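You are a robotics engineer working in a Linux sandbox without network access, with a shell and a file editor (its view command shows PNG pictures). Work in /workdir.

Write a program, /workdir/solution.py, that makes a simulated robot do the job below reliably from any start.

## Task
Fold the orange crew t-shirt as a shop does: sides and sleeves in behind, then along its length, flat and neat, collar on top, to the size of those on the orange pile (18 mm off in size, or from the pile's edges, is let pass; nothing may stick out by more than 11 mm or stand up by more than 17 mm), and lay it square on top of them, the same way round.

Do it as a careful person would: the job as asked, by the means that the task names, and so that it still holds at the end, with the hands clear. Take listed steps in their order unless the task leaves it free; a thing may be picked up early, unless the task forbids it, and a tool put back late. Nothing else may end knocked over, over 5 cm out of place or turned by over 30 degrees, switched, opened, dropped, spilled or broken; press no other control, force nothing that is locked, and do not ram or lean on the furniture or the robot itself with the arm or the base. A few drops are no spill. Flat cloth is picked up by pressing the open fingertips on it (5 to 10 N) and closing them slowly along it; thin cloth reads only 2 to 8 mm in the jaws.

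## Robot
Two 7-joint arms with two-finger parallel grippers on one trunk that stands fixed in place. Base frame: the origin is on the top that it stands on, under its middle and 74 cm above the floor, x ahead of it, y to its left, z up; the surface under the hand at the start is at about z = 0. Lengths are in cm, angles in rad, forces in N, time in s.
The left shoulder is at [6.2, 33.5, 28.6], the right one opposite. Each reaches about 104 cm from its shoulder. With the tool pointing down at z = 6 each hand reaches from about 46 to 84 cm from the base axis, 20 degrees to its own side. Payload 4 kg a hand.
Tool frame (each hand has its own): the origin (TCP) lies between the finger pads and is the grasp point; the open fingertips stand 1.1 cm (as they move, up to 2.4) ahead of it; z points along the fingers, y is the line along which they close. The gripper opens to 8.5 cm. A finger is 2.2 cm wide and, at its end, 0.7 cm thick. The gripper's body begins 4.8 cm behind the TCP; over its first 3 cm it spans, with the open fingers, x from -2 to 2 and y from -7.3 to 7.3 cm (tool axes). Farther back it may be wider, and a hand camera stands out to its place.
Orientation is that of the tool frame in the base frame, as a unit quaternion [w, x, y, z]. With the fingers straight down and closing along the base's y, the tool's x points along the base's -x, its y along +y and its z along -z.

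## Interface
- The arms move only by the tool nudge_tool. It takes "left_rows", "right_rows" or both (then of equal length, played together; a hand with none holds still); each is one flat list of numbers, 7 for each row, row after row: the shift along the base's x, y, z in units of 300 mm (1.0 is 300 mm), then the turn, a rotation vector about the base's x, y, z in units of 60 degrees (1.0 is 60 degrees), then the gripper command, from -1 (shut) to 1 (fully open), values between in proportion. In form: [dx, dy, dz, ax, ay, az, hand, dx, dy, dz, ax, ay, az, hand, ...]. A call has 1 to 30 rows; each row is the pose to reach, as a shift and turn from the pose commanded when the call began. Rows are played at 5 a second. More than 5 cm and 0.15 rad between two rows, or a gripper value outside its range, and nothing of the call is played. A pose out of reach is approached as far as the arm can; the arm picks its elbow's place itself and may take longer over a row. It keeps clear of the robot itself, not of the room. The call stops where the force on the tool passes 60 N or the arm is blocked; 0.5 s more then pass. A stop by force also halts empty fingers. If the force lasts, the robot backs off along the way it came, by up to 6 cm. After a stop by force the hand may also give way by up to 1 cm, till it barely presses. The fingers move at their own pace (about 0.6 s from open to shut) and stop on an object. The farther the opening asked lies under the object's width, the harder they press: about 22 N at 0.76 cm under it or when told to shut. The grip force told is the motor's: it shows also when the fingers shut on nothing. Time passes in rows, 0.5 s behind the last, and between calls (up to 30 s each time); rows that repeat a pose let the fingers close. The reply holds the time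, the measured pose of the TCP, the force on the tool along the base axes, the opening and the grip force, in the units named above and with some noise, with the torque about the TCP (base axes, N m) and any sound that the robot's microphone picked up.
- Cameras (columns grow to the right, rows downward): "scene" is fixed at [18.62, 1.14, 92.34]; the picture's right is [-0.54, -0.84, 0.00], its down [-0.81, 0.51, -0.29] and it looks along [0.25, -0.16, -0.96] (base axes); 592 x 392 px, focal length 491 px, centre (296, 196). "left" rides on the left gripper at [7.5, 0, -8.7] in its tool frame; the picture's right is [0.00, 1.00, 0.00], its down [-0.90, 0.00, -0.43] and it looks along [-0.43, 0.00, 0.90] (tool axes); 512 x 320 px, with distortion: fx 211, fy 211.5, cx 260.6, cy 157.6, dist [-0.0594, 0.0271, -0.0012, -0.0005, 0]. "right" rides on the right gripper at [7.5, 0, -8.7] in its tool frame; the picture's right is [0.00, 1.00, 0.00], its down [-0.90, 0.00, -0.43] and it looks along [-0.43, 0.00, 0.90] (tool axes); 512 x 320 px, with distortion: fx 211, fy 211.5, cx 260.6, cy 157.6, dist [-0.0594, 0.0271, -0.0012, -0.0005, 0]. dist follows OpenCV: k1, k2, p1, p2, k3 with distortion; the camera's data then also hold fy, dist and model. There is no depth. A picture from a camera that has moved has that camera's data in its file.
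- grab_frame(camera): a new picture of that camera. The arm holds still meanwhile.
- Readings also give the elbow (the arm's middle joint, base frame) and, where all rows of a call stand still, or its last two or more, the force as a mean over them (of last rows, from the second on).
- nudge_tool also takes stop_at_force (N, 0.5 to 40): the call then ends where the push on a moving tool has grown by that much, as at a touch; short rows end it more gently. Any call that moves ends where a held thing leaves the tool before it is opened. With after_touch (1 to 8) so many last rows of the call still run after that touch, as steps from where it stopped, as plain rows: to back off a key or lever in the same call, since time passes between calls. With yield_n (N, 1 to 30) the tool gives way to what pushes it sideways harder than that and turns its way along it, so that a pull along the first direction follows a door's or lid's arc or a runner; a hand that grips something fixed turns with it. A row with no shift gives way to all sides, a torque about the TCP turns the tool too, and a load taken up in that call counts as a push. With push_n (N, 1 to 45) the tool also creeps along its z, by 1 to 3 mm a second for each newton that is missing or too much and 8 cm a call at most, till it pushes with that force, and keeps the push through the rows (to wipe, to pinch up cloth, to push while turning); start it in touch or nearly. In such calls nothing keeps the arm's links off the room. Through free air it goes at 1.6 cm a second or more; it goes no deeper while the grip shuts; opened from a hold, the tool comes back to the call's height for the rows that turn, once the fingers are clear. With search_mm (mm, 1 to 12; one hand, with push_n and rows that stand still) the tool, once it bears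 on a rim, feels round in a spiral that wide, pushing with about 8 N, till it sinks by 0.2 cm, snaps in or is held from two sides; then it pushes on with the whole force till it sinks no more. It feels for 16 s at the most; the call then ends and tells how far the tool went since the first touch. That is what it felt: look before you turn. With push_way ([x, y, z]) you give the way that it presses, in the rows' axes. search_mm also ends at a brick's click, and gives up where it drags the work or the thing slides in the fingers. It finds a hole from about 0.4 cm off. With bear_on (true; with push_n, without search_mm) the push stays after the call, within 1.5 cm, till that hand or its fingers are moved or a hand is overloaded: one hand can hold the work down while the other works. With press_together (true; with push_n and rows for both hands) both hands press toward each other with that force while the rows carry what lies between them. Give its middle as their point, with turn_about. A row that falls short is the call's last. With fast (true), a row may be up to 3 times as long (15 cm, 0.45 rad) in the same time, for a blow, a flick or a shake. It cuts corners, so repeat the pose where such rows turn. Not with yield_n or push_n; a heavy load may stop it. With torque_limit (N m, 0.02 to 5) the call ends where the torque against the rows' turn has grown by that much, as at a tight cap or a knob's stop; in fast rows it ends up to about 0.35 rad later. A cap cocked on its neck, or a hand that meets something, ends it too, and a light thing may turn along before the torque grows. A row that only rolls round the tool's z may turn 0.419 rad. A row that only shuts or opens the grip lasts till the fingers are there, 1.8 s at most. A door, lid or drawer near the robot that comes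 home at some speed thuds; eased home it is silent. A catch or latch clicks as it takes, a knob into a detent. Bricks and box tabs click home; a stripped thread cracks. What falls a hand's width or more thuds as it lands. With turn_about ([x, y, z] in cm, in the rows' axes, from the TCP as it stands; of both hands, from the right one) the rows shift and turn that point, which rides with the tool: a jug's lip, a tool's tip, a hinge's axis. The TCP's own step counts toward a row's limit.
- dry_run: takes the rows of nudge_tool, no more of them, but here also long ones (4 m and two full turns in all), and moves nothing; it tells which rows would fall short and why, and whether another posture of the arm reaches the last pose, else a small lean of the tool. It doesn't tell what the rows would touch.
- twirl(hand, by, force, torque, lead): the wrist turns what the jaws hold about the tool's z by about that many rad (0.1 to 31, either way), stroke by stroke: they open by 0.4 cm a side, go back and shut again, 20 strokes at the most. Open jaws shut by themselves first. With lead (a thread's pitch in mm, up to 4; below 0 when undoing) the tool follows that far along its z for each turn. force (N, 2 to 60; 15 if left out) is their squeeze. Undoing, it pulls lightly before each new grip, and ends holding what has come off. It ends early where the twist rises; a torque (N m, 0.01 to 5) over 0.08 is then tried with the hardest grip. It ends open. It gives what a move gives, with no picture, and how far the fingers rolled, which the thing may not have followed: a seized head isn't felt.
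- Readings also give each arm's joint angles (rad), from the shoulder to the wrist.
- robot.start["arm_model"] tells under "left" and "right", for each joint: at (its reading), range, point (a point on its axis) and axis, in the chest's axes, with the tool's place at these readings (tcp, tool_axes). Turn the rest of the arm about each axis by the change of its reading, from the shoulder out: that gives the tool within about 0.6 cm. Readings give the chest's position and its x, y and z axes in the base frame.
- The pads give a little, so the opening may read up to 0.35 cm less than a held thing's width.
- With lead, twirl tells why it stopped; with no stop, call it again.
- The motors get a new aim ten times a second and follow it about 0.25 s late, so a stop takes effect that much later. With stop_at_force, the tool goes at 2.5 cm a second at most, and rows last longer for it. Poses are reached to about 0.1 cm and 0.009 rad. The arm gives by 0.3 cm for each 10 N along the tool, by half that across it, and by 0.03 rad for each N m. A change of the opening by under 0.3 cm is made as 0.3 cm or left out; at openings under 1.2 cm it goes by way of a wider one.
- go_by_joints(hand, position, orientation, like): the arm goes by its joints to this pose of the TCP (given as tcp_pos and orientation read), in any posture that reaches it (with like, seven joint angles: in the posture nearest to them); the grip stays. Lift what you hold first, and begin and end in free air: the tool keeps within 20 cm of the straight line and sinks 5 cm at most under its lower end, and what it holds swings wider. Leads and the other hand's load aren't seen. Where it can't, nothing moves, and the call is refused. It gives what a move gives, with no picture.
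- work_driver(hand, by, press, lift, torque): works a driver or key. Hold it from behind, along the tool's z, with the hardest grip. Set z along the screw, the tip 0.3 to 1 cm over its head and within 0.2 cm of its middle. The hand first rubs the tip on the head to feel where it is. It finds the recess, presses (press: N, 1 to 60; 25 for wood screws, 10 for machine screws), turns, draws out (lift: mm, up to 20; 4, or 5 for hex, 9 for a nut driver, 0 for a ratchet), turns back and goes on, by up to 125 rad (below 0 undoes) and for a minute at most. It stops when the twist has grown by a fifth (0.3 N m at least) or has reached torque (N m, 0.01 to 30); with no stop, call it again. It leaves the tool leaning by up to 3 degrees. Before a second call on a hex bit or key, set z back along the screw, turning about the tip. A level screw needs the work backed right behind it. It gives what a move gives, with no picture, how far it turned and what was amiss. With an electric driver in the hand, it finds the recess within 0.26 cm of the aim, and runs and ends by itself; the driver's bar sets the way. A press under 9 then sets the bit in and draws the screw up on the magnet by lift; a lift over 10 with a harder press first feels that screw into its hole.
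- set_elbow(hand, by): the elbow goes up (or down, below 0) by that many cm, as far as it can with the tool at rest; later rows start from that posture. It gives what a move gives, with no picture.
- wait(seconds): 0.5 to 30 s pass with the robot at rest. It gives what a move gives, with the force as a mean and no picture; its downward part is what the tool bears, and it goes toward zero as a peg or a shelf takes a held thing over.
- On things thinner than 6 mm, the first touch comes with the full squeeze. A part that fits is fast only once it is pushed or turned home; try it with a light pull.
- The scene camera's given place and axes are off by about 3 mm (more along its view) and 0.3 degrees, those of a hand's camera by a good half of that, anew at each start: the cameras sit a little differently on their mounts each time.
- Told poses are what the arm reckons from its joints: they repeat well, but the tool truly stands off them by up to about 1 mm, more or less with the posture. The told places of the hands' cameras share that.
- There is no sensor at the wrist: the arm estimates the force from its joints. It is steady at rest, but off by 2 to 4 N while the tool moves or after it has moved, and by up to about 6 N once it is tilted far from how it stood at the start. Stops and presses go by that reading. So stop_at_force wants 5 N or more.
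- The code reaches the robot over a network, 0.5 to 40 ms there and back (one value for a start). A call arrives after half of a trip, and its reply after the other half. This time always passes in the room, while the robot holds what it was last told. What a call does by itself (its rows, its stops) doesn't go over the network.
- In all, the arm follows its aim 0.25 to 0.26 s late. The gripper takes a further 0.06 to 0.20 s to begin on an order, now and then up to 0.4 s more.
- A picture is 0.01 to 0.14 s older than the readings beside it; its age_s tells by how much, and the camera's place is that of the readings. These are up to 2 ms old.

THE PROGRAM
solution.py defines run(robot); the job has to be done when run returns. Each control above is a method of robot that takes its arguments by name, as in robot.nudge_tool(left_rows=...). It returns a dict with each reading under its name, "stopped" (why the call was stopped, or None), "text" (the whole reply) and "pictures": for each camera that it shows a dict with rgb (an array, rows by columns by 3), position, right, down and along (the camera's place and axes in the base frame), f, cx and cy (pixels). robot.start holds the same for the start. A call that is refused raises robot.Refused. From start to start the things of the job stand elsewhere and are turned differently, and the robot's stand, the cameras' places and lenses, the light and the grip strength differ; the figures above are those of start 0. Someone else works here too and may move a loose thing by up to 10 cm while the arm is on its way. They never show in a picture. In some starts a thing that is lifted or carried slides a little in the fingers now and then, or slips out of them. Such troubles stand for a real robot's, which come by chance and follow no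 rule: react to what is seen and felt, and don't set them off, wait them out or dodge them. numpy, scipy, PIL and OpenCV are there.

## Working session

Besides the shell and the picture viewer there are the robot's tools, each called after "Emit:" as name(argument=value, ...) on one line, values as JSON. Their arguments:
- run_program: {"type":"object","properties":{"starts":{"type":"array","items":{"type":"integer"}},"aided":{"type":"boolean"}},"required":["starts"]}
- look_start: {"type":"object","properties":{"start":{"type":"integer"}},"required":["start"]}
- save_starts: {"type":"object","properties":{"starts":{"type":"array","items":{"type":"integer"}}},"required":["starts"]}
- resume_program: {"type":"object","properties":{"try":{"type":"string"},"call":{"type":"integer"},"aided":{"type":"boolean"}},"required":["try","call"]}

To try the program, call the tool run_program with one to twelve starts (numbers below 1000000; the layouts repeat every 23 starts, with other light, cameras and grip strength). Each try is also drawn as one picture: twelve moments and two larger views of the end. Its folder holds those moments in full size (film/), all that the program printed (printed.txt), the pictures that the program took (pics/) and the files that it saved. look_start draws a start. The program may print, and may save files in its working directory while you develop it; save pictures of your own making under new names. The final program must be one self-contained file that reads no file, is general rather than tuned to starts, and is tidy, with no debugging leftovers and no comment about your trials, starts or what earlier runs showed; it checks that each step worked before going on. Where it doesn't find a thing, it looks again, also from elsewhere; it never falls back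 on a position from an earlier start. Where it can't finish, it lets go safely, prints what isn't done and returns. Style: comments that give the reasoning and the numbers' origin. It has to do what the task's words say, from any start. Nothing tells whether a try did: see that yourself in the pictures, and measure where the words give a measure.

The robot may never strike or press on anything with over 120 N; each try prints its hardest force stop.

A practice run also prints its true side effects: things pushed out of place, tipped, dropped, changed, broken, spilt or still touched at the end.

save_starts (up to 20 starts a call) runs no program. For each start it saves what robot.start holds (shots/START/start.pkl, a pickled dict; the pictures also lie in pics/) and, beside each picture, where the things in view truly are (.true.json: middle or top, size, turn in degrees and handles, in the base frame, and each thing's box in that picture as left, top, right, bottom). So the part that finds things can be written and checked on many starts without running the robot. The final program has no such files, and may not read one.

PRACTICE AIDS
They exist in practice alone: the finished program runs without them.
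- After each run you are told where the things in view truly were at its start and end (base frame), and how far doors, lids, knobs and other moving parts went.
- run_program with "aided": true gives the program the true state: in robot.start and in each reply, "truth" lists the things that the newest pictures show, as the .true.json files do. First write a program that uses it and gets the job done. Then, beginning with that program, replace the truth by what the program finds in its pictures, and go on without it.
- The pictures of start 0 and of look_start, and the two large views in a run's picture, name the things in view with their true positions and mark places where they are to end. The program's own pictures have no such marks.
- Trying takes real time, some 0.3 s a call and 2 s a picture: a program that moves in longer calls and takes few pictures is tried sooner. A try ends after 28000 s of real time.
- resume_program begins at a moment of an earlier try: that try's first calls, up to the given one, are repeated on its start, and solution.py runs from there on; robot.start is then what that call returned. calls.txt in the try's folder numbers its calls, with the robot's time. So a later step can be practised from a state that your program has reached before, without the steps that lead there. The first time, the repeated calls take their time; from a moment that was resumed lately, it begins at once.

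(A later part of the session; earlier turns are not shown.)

```bash
cd /workdir; wc -l src/*.py dev/*.py | tail -70; cat src/a_base.py src/b_rig.py
```

```text
   163 src/e_shirt.py
   454 src/f_hands.py
   355 src/g_job.py
   220 src/h_pile.py
    19 dev/cmp.py
    26 dev/data.py
    55 dev/dbg.py
    60 dev/dbg2.py
     5 dev/ed.py
    77 dev/exp0.py
    89 dev/exp1.py
    56 dev/exp10.py
    16 dev/exp11.py
    68 dev/exp12.py
    72 dev/exp13.py
    76 dev/exp14.py
    70 dev/exp15.py
    83 dev/exp16.py
    40 dev/exp2.py
    19 dev/exp3.py
    18 dev/exp4.py
    32 dev/exp5.py
    28 dev/exp6.py
    22 dev/exp7.py
    81 dev/exp8.py
    38 dev/exp9.py
     8 dev/films.py
     5 dev/full.py
    23 dev/geo.py
    19 dev/hooks.py
    26 dev/kin.py
    21 dev/lay.py
    78 dev/lib.py
    20 dev/maps.py
    35 dev/mock.py
     5 dev/mockres.py
    18 dev/pk.py
     8 dev/plans.py
    16 dev/reach.py
    11 dev/rows.py
    10 dev/setup.py
    18 dev/sheet.py
    53 dev/sim.py
    31 dev/st.py
    16 dev/t1.py
    15 dev/t10.py
    37 dev/t11.py
    25 dev/t12.py
     5 dev/t13.py
    22 dev/t14.py
     6 dev/t15.py
    14 dev/t16.py
    16 dev/t17.py
    17 dev/t2.py
    11 dev/t20.py
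    15 dev/t21.py
    16 dev/t22.py
     6 dev/t23.py
     7 dev/t24.py
     7 dev/t25.py
    10 dev/t3.py
    20 dev/t4.py
    12 dev/t5.py
     8 dev/t6.py
    33 dev/t7.py
    10 dev/t8.py
    19 dev/t9.py
    15 dev/tops.py
    12 dev/tt.py
  3986 total
import contextlib
import itertools

import cv2
import numpy as np
from scipy import interpolate, ndimage, optimize
from scipy.spatial.transform import Rotation

HANDS = ("left", "right")
OTHER = {"left": "right", "right": "left"}
UP = np.array([0.0, 0.0, 1.0])
OPEN = 8.5                      # the gripper's full opening


class Trouble(Exception):
    """A step did not work; the shirt is looked at anew."""


# ------------------------------------------------------------------ geometry

def unit(v):
    v = np.asarray(v, float)
    return v / np.maximum(np.linalg.norm(v, axis=-1, keepdims=True), 1e-9)


def norm(v):
    return np.linalg.norm(v, axis=-1)


def dot(a, b):
    return (a * b).sum(-1)


def at(xy, z=0.0):
    """The point over xy at the height z."""
    return np.array([xy[0], xy[1], z], float)


def heading(degrees):
    return np.stack([np.cos(np.radians(degrees)), np.sin(np.radians(degrees))], -1)


def bearing(v):
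    return np.degrees(np.arctan2(v[..., 1], v[..., 0]))


def left_of(v):
    return np.stack([-v[..., 1], v[..., 0]], -1)


def wrap(degrees):
    return (degrees + 180.0) % 360.0 - 180.0


def short(value, wanted):
    """By how much a value falls short of the one wanted."""
    return np.maximum(wanted - value, 0.0)


def turned(v, degrees):
    c, s = heading(degrees)
    return np.asarray(v, float) @ np.array([[c, s], [-s, c]])


class Frame:
    """An origin on the top and two directions; as arrays, many frames at once."""

    def __init__(self, origin, first, second):
        self.origin, self.first, self.second = (np.array(v, float) for v in (origin, first, second))

    def __getitem__(self, i):
        return Frame(self.origin[i], self.first[i], self.second[i])

    def way(self, uv):
        """Directions in the frame as directions on the top."""
        uv = np.asarray(uv, float)
        first, second = (v if uv.ndim == 1 else v[..., None, :] for v in (self.first, self.second))
        return uv[..., :1] * first + uv[..., 1:] * second

    def world(self, uv):
        return self.way(uv) + (self.origin if np.ndim(uv) == 1 else self.origin[..., None, :])

    def local(self, xy):
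        return np.stack([dot(xy - self.origin, v) for v in (self.first, self.second)], -1)

    def moved(self, pivot, shift, degrees):
        """This frame, shifted and turned about a point of its own."""
        first = heading(bearing(self.first) + degrees)
        second = left_of(first) * np.expand_dims(self.handedness(), -1)
        return Frame(self.world(pivot) + shift - pivot[0] * first - pivot[1] * second, first, second)

    def handedness(self):
        return np.sign(dot(left_of(self.first), self.second))


def facing(xy, degrees):
    return Frame(xy, heading(degrees), heading(degrees + 90))


def spin(axis, degrees):
    return Rotation.from_rotvec(unit(axis) * np.radians(degrees)).as_matrix()


def turns(axis, angles):
    """Rotation matrices about one unit axis, for an array of angles in rad."""
    k = np.cross(np.eye(3), axis)
    a = np.asarray(angles, float)[..., None, None]
    return np.eye(3) + np.sin(a) * k + (1 - np.cos(a)) * (k @ k)


def turn_between(r0, r1):
    return Rotation.from_matrix(r1 @ np.swapaxes(r0, -1, -2)).as_rotvec()


def tool_down(closing, lean=(0.0, 0.0)):
    """The tool pointing down and closing along a level direction, then leaned:
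    the fingers point toward `lean`, by as many degrees as that vector is long."""
    y = at(unit(closing))
    r = np.column_stack([np.cross(y, -UP), y, -UP])
    return spin(np.cross(at(lean), UP), norm(lean)) @ r if norm(lean) > 1e-6 else r


def fingertip(opening):
    """How far the fingertips stand ahead of the TCP. They swing on 5.7 cm links;
    the arc is fitted to the given 1.1 cm (open) and 2.4 cm (shut)."""
    return 1.1 + 5.715 * (np.sqrt(1 - (opening / 11.43 - 0.103) ** 2) - 0.767)


def tips_at(point, r, opening):
    """The TCP that sets the fingertips (2.2 cm wide) down on a point."""
    return point - r[:, 2] * fingertip(opening) + UP * 1.1 * abs(r[2, 0])


# ---------------------------------------------------------------- kinematics

UPPER_ARM, FOREARM, WRIST_TO_TCP = 42.1, 31.45, 30.95      # from the arm model
CAMERA_PLACE = np.array([7.5, 0.0, -8.7])                   # in the tool frame
CAMERA_PITCH = 25.6             # degrees by which it looks in toward the fingers

# The hand as spheres in the tool frame (x, y, z, radius): fingers, knuckles,
# body, flange, hand camera, and the housing that stands out behind that.
HAND_SPHERES = np.array([
    [0, 1.6, 0.5, 1.6], [0, -1.6, 0.5, 1.6], [0, 3.8, -5.5, 3.0], [0, -3.8, -5.5, 3.0],
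    [0, 0, -10.5, 4.3], [0, 0, -17, 4.5], [0, 0, -24, 4.5],
    [7.7, 0, -10, 2.8], [5.5, 2.3, -16.5, 3.0], [5.5, -2.3, -16.5, 3.0]])
ARM_RADII = np.array([5.2] * 4 + [5.2] * 4 + [5.8] + [4.6] * 3 + [5.2])
RADII = np.r_[ARM_RADII, HAND_SPHERES[:, 3]]
N_COLUMN, ELBOW = 4, 8          # the first spheres are the fixed column


class Arm:
    """One arm's kinematics, for many postures at once (rows of seven angles)."""

    def __init__(self, start, hand):
        model = start["arm_model"][hand]
        chest = np.array(start["chest position"])
        self.reading = np.array(model["at"])
        self.low, self.high = np.array(model["range"]).T
        self.points = np.array(model["point"]) + chest
        self.axes = unit(model["axis"])
        self.tcp = np.array(model["tcp"]) + chest
        self.tool = Rotation.from_matrix(np.array(model["tool_axes"]).T).as_matrix()
        _, self.upright, points, axes = (v[0] for v in self.forward(np.zeros((1, 7))))
        self.shoulder = at(points[0], points[1, 2])
        # Upright, the joints' axes alternate between +-z and +-y.
        self.signs = np.sign(axes[:, 1] + axes[:, 2])

    def forward(self, q):
        """TCP, tool axes, and each joint's point and axis."""
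        r, shift = np.tile(np.eye(3), (len(q), 1, 1)), np.zeros((len(q), 3))
        points, axes = [], []
        for i in range(7):
            points.append(r @ self.points[i] + shift)
            axes.append(r @ self.axes[i])
            r = r @ turns(self.axes[i], q[:, i] - self.reading[i])
            shift = points[i] - r @ self.points[i]
        return r @ self.tcp + shift, r @ self.tool, np.stack(points, 1), np.stack(axes, 1)

    def follow(self, q, p, r, steps=2):
        """Least joint motion to a nearby pose: this is how the arm plays rows."""
        for _ in range(steps):
            tcp, tool, points, axes = self.forward(q)
            error = np.concatenate([(p - tcp) / 100, 0.3 * turn_between(tool, r)], 1)
            jac = np.concatenate([np.cross(axes, tcp[:, None] - points) / 100, 0.3 * axes], 2)
            damped = np.swapaxes(jac, 1, 2) @ jac + 1e-4 * np.eye(6)
            q = q + (jac @ np.linalg.solve(damped, error[..., None]))[..., 0]
            q = np.clip(q, self.low, self.high)
        return q

    def postures(self, p, r, swivel):
        """Elbow-up postures for poses, the elbow swung by `swivel` rad about the
        line from the shoulder to the wrist."""
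        def zyz(m):
            return (np.arctan2(m[:, 1, 2], m[:, 0, 2]), np.arccos(np.clip(m[:, 2, 2], -1, 1)),
                    np.arctan2(m[:, 2, 1], -m[:, 2, 0]))

        y = np.array([0.0, 1.0, 0.0])
        line = p - WRIST_TO_TCP * r[:, :, 2] - self.shoulder
        d = np.clip(norm(line), 15.0, UPPER_ARM + FOREARM - 0.1)
        elbow = np.arccos((d ** 2 - UPPER_ARM ** 2 - FOREARM ** 2) / (2 * UPPER_ARM * FOREARM))
        raised = np.arctan2(FOREARM * np.sin(elbow), UPPER_ARM + FOREARM * np.cos(elbow))
        pitch = np.arccos(unit(line)[:, 2]) - raised
        upper = (Rotation.from_rotvec(unit(line) * swivel[:, None]).as_matrix()
                 @ turns(UP, np.arctan2(line[:, 1], line[:, 0])) @ turns(y, pitch))
        a, b, c = zyz(upper)
        back = np.abs(c) > np.pi / 2            # the same posture with less twist
        first = np.c_[a + np.pi * back, np.where(back, -b, b), c + np.pi * back]
        wrist = zyz(np.swapaxes(upper @ turns(y, elbow), 1, 2) @ r @ self.upright.T)
        q = np.c_[first, elbow, np.column_stack(wrist)] * self.signs
        return self.follow((q + np.pi) % (2 * np.pi) - np.pi, p, r, 3)

    def spheres(self, q):
        """Centres of the spheres (see RADII) that stand for the arm and hand."""
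        tcp, tool, points, _ = self.forward(q)
        shoulder, elbow, wrist = points[:, 1], points[:, 3], points[:, 5]
        arm = [self.shoulder * [1, 1, f] + 0 * tcp for f in (0.1, 0.4, 0.7, 1.0)]
        arm += [shoulder + (elbow - shoulder) * f for f in (0.2, 0.4, 0.6, 0.8, 1.0)]
        arm += [elbow + (wrist - elbow) * f for f in (0.25, 0.5, 0.75, 1.0)]
        hand = tcp[:, None] + HAND_SPHERES[:, :3] @ np.swapaxes(tool, 1, 2)
        return np.concatenate([np.stack(arm, 1), hand], 1)

    def outward(self, xy):
        return unit(np.asarray(xy)[:2] - self.shoulder[:2])

    def easy_lean(self, p, wish=(0.0, 0.0), way=None, limit=90.0):
        """The lean of the tool (a vector as in tool_down) nearest to `wish` with which
        the arm is at ease at p: elbow neither stretched nor shut nor behind the
        shoulder, wrist not bent to its stop. It departs from `wish` by `limit`
        degrees at most, along `way` (else toward or away from the shoulder)."""
        change = np.arange(-limit, limit + 1, 2.0)
        leans = wish + change[:, None] * (self.outward(p) if way is None else way)
        size = np.radians(norm(leans))
        pointing = np.c_[unit(leans) * np.sin(size)[:, None], -np.cos(size)]
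        line = p - WRIST_TO_TCP * pointing - self.shoulder
        d = norm(line)
        elbow = np.arccos(np.clip((d ** 2 - UPPER_ARM ** 2 - FOREARM ** 2)
                                  / (2 * UPPER_ARM * FOREARM), -1, 1))
        out = unit(line[:, :2])
        pitch = np.arctan2((line[:, :2] * self.outward(p)).sum(1), line[:, 2]) - np.arctan2(
            FOREARM * np.sin(elbow), UPPER_ARM + FOREARM * np.cos(elbow))
        forearm = np.c_[out * np.sin(pitch + elbow)[:, None], np.cos(pitch + elbow)]
        wrist = np.arccos(np.clip((forearm * pointing).sum(1), -1, 1))
        cost = (np.radians(np.abs(change)) + short(70, d) + short(d, 31)
                + 20 * short(1.8, wrist) + 5 * short(pitch, 0))
        return leans[np.argmin(cost)]


# -------------------------------------------------------------------- motion

ROW_SHIFT, ROW_TURN = 4.8, 0.14     # just under a row's limits (5 cm, 0.15 rad)
SWIVELS = np.array([0.0, 0.3, -0.3, 0.6, -0.6, 0.9, -0.9])


class Plan:
    """For each hand that takes part: its poses, the posture to begin in, and a note
    on which of its ways was picked. A plan for cloth also has the hands' holds, the
    frame that it ends in, and its kind."""
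    holds = frame = kind = None

    def __init__(self, cost, poses, postures, notes):
        self.cost, self.poses, self.postures, self.notes = cost, poses, postures, notes

    def __len__(self):
        return len(next(iter(self.poses.values())))

    def leg(self, k):
        return {h: poses[k] for h, poses in self.poses.items()}


class Rig:
    """The two arms: checks moves on the model, then plays them."""

    def __init__(self, robot):
        self.robot = robot
        self.reply = robot.start
        self.arms = {h: Arm(robot.start, h) for h in HANDS}
        self.walls = []             # (normal, offset): the room is where normal . xy < offset
        self.block = None           # the pile, while the hands are to keep off it
        self.aim = {h: self.pose(h) for h in HANDS}
        self.grip = {h: OPEN for h in HANDS}

    # Readings

    def pose(self, hand):
        w, x, y, z = self.reply[hand + "_orientation"]
        return np.array(self.reply[hand + "_tcp_pos"]), Rotation.from_quat([x, y, z, w]).as_matrix()

    def joints(self, hand):
        return np.array([self.reply[hand + "_joint angles"]])

    def spheres(self, hand):
        return self.arms[hand].spheres(self.joints(hand))

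    def force(self, hand):
        return np.array(self.reply[hand + "_wrist_force"])

    def opening(self, hand):
        return self.reply[hand + "_opening"]

    # Checking moves. Costs under 1 are comfort; from 1 on a move is not made.

    @contextlib.contextmanager
    def on_pile(self):
        """Within this, moves may touch the pile."""
        pile, self.block = self.block, None
        try:
            yield
        finally:
            self.block = pile

    def strain(self, hand, q, spheres):
        """Cost of postures: joints near their stops, links near the walls, the top, the
        pile or the camera's mast, the hand near its own column."""
        arm = self.arms[hand]
        margin = np.minimum(q - arm.low, arm.high - q)
        cost = (short(margin, 0.2) / 0.15).max(1) ** 2
        moving, radii = spheres[:, N_COLUMN:], RADII[N_COLUMN:]
        for normal, offset in self.walls:
            gap = offset - moving[..., :2] @ normal - radii
            cost += (short(gap.min(1), 8.0) / 5.0) ** 2
        gap = spheres[:, len(ARM_RADII) + 4:, 2] - HAND_SPHERES[4:, 3]      # all but the fingers
        cost += (short(gap.min(1), 4.5) / 2.5) ** 2
        # The mast's foot stands on the base axis, 6 cm in radius and 15 cm high; its
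        # pole rises 9 cm behind that.
        foot = norm(moving - np.clip(moving, [-9, 0, 0], [0, 0, 12])) - 6.0
        pole = norm(moving[..., :2] - (-9, 0)) - 4.0
        cost += (short((np.minimum(foot, pole) - radii).min(1), 4.0) / 3.0) ** 2
        if self.block:
            gap = np.hypot(short(0, self.block.distance(moving[..., :2])), short(self.block.top, moving[..., 2])) - radii
            cost += (short(gap.min(1), 3.0) / 2.5) ** 2
        hand_part = spheres[:, len(ARM_RADII):]
        gap = (norm(hand_part[:, :, None] - spheres[:, None, :N_COLUMN + 2])
               - HAND_SPHERES[:, 3, None] - RADII[:N_COLUMN + 2])
        cost += (short(gap.min((1, 2)), 5.0) / 3.0) ** 2
        return cost

    @staticmethod
    def crowding(a, b):
        """Cost of the two arms' nearness; they are to stay 2 cm apart."""
        gap = norm(a[:, :, None] - b[:, None]) - RADII[:, None] - RADII
        return (short(gap.min((1, 2)), 7.0) / 5.0) ** 2

    def trial(self, hand, ways, start=None):
        """Play one hand's ways, each (price, poses, note), on the model, from every
        elbow place (or from the posture `start`). Returns the playable ones, best
        first, as (cost, way, first posture, spheres at each pose)."""
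        if not ways:
            return []
        arm, swivels = self.arms[hand], SWIVELS if start is None else SWIVELS[:1]
        p, r = (np.repeat([[pose[i] for pose in way[1]] for way in ways], len(swivels), 0) for i in (0, 1))
        swivel = np.tile(swivels, len(ways))
        first = q = arm.postures(p[:, 0], r[:, 0], swivel) if start is None else np.repeat(start, len(p), 0)
        worst, track = np.zeros(len(p)), []
        for k in range(p.shape[1]):
            j = max(k - 1, 0)
            shift, turn = p[:, k] - p[:, j], turn_between(r[:, j], r[:, k])
            # Steps of 15 cm or 0.5 rad are short enough for the linear model.
            parts = int(max(norm(shift).max() / 15, norm(turn).max() / 0.5)) + 1
            for f in np.arange(1, parts + 1) / parts:
                goal = p[:, j] + shift * f
                q = arm.follow(q, goal, Rotation.from_rotvec(turn * f).as_matrix() @ r[:, j], 3)
                spheres = arm.spheres(q)
                missed = short(0.3, norm(arm.forward(q)[0] - goal)) * 3
                worst = np.maximum(worst, self.strain(hand, q, spheres) + missed)
                if worst.min() >= 1:
                    return []
            track.append(spheres)
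        cost = worst + 0.1 * swivel ** 2 + np.repeat([way[0] for way in ways], len(swivels))
        cost = np.where(worst < 1, cost + 0.02 * np.abs(first - self.joints(hand)).max(1), np.inf)
        rank = cost.reshape(len(ways), -1).argsort(1).argsort(1).ravel()    # of each way, the three best
        track = np.stack(track, 1)
        return [(cost[i], ways[i // len(swivels)], first[i], track[i])
                for i in np.argsort(cost) if worst[i] < 1 and rank[i] < 3]

    def rehearse(self, ways, breadth=24):
        """The best plan from ways for one hand or both, or None."""
        tried = {}
        for h in ways:
            tried[h] = self.trial(h, ways[h])[:breadth]
            if not tried[h]:
                return None
        best, least = None, np.inf
        for picks in itertools.product(*tried.values()):
            cost = sum(pick[0] for pick in picks)
            if cost < least and len(picks) == 2:
                near = self.crowding(picks[0][3], picks[1][3]).max()
                cost += near if near < 1 else np.inf
            if cost < least:
                best, least = dict(zip(ways, picks)), cost
        if best is None:
            return None
        return Plan(least, {h: v[1][1] for h, v in best.items()}, {h: v[2] for h, v in best.items()},
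                    {h: v[1][2] for h, v in best.items()})

    def choose(self, prices, build, traits=None, tries=100):
        """Rehearse candidates, the cheapest first; build(i) gives one's ways. Those whose
        traits are like a tried one's are put back. Returns the index and the plan of the best."""
        found, order = None, np.array(prices, float)
        while tries > 0 and order.min() < (found[1].cost - 0.05 if found else 12.0):
            i = order.argmin()
            order[i], tries = np.inf, tries - 1
            if traits is not None:
                order += 0.15 * (norm(traits - traits[i]) < 1)
            plan = self.rehearse(build(i))
            if plan:
                plan.cost += prices[i]
                if found is None or plan.cost < found[1].cost:
                    found = (i, plan)
                if plan.cost < prices[i] + 3:
                    tries = min(tries, 20)
        if found is None:
            raise Trouble("the arms do not reach")
        return found

    def reach(self, hand, xy, way=None, z=2.0, wish=0.0, limit=36.0):
        """A rough price for a hand at xy, z. Its wrist should be 31 to 69 cm from the
        shoulder; for that the tool may lean along `way` (else as it likes), best by
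        `wish` degrees. The columns and the mast's foot want 18 cm."""
        shoulder = self.arms[hand].shoulder
        line = xy - shoulder[:2]
        ahead = norm(line) if way is None else dot(line, way)
        lean = np.linspace(-limit, limit, 13)
        back, up = WRIST_TO_TCP * heading(lean).T[::-1]
        d = np.sqrt(dot(line, line)[..., None] - 2 * ahead[..., None] * back + back ** 2 + (z + up - shoulder[2]) ** 2)
        price = (short(d, 31) / 4) ** 2 + (short(69, d) / 3.5) ** 2 + ((lean - wish) / 70) ** 2
        return (price.min(-1) + (short(norm(line), 18) / 6) ** 2 + (short(np.hypot(norm(xy), z), 19) / 6) ** 2
                + (short(norm(xy - self.arms[OTHER[hand]].shoulder[:2]), 18) / 4) ** 2)

    def tangle(self, places):
        """A rough price for both hands at once: seen from above, the arms should stay
        20 cm apart and not cross."""
        gaps, crossed = [], True
        for hand, side in zip(HANDS, (1, -1)):
            own, other = (places[h] - self.arms[hand].shoulder[:2] for h in (hand, OTHER[hand]))
            gaps.append(norm(other - own * np.clip(dot(other, own) / dot(own, own), 0, 1)[..., None]))
            crossed = crossed & (side * dot(other, left_of(own)) > 0)
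        return (short(np.minimum(*gaps) * np.where(crossed, -1, 1), 20) / 13) ** 2

    # Playing moves

    def play(self, *legs, **options):
        """Straight legs, one after the other. A leg maps a hand to (place, axes,
        opening), where None or nothing keeps a value; "step" shortens its rows and
        "rows" is their least number. Returns why the arms stopped early, or None."""
        hands = [h for h in HANDS if any(h in leg for leg in legs)]
        now = {h: (*self.aim[h], self.grip[h]) for h in hands}
        path = []
        for leg in legs:
            new = {h: tuple(old if value is None else value for value, old
                            in zip((*leg.get(h, ()), None, None, None), now[h])) for h in hands}
            turn = {h: turn_between(now[h][1], new[h][1]) for h in hands}
            size = 3 if options.get("fast") else 1
            n = max(max(norm(new[h][0] - now[h][0]) / leg.get("step", ROW_SHIFT * size),
                        norm(turn[h]) / (ROW_TURN * size)) for h in hands)
            n = max(int(np.ceil(n)), leg.get("rows", 1))
            for f in np.arange(1, n + 1) / n:
                path.append({h: (now[h][0] + (new[h][0] - now[h][0]) * f,
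                                 Rotation.from_rotvec(turn[h] * f).as_matrix() @ now[h][1],
                                 now[h][2] + (new[h][2] - now[h][2]) * f) for h in hands})
            now = new
        for i in range(0, len(path), 30):
            part = path[i:i + 30]
            rows = {h + "_rows": [float(v) for p, r, w in (row[h] for row in part) for v in (
                *((p - self.aim[h][0]) / 30), *(turn_between(self.aim[h][1], r) / (np.pi / 3)),
                np.clip(2 * w / OPEN - 1, -1, 1))] for h in hands}
            self.reply = self.robot.nudge_tool(**rows, **options)
            stopped = self.reply["stopped"]
            for h in hands:
                p, r, self.grip[h] = part[-1][h]
                self.aim[h] = (p, r)
                if norm(self.pose(h)[0] - p) > 2.0 or norm(turn_between(self.pose(h)[1], r)) > 0.12:
                    stopped = stopped or "the pose was not reached"
            if stopped:
                self.aim = {h: self.pose(h) for h in HANDS}
                return stopped
        return None

    def withdraw(self, *legs):
        """Move hands that are meant to be empty: cloth leaving them is no fault."""
        for leg in legs:
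            stopped = self.play(leg)
            if stopped and "left the tool" in stopped:
                stopped = self.play(leg)
            if stopped:
                raise Trouble(stopped)

    def move(self, *legs, **options):
        stopped = self.play(*legs, **options)
        if stopped:
            raise Trouble(stopped)

    def swing(self, hand, q):
        """Take an empty hand to a posture by its joints; where the robot finds no way
        for that, by rows along the joints' straight way."""
        now = self.joints(hand)
        places, axes = self.arms[hand].forward(now + (q - now) * np.linspace(0.1, 1, 10)[:, None])[:2]
        p, r = places[-1], axes[-1]
        x, y, z, w = Rotation.from_matrix(r).as_quat()
        try:
            self.reply = self.robot.go_by_joints(
                hand=hand, position=p.tolist(), orientation=[w, x, y, z], like=q.tolist())
        except self.robot.Refused:
            return self.move(*({hand: pose} for pose in zip(places, axes)))
        self.aim[hand] = (p, r)
        if self.reply["stopped"] or norm(self.pose(hand)[0] - p) > 1.5:
            self.aim[hand] = self.pose(hand)
            raise Trouble(self.reply["stopped"] or "the posture was not reached")

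    def way_cost(self, hand, q0, q1, other):
        """Cost of the joints' straight way past the other arm's spheres."""
        q = q0 + (q1 - q0) * np.linspace(0, 1, 13)[1:, None]
        spheres = self.arms[hand].spheres(q)
        low = short((spheres[:, N_COLUMN:, 2] - RADII[N_COLUMN:]).min(1), 6.0) / 2
        return (self.strain(hand, q, spheres) + self.crowding(spheres, other) + low).max()

    def rests(self, hand):
        """Postures in which a hand is out of the way, on its own side."""
        arm = self.arms[hand]
        side = np.sign(arm.shoulder[1])
        poses = []
        for azimuth, height in itertools.product((0, 20, -15, 45, 70), (35, 50)):
            out = heading(side * azimuth)
            p = at(arm.shoulder[:2] + 42 * out, height)
            poses.append((p, tool_down(-left_of(out), arm.easy_lean(p))))
        p, r = (np.array(v) for v in zip(*poses))
        return arm.postures(p, r, np.zeros(len(p)))

    def take_up(self, postures):
        """Bring the empty hands into postures, one after the other and if need be
        by way of a rest, so that neither meets the other."""
        now = {h: self.joints(h)[0] for h in HANDS}
        routes = [[(h, postures[h]) for h in order] for order in itertools.permutations(postures)]
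        routes += [[(h, q)] + route for route in list(routes) for h in HANDS for q in self.rests(h)]

        def cost(route):
            q, total = dict(now), 0.05 * len(route)
            for h, goal in route:
                total += self.way_cost(h, q[h], goal, self.arms[OTHER[h]].spheres(q[OTHER[h]][None]))
                q[h] = goal
            return total

        direct = min(routes[:len(postures)], key=cost)
        for h, goal in direct if cost(direct) < 0.6 else min(routes, key=cost):
            if np.abs(goal - self.joints(h)[0]).max() > 0.01:
                self.swing(h, goal)

    def make_room(self, hand, q, poses):
        """A posture for the other hand that is clear of this one's coming poses."""
        arm, track = self.arms[hand], [q[None]]
        for (p0, r0), (p1, r1) in zip(poses, poses[1:]):
            for f in (0.25, 0.5, 0.75, 1.0):
                r = Rotation.from_rotvec(turn_between(r0, r1) * f).as_matrix() @ r0
                track.append(arm.follow(track[-1], (p0 + (p1 - p0) * f)[None], r[None], 3))
        swept = arm.spheres(np.concatenate(track))
        other = OTHER[hand]
        options = np.concatenate([self.joints(other), self.rests(other)])
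        spheres = self.arms[other].spheres(options)
        cost = [self.crowding(swept, s[None]).max() for s in spheres]
        cost = cost + self.strain(other, options, spheres) + 0.002 * np.arange(len(options))
        return options[np.argmin(cost)]

    def begin(self, plan):
        """Take up a plan's first poses; a hand without a part makes room."""
        postures = dict(plan.postures)
        if len(postures) == 1:
            (hand, poses), = plan.poses.items()
            postures[OTHER[hand]] = self.make_room(hand, postures[hand], poses)
        self.take_up(postures)

    def raise_elbows(self):
        """An elbow that is swung far out may be near a wall; straight up it is not."""
        for h, arm in self.arms.items():
            p, r = self.pose(h)
            top = arm.spheres(arm.postures(p[None], r[None], np.zeros(1)))[0, ELBOW, 2]
            if top - self.reply[h + "_elbow"][2] > 3:
                self.reply = self.robot.set_elbow(hand=h, by=float(top - self.reply[h + "_elbow"][2] - 1))

    def picture(self, camera):
        pic = dict(self.robot.grab_frame(camera=camera)["pictures"][camera])
        return Picture(pic, camera, {h: self.spheres(h)[0] for h in HANDS})
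```

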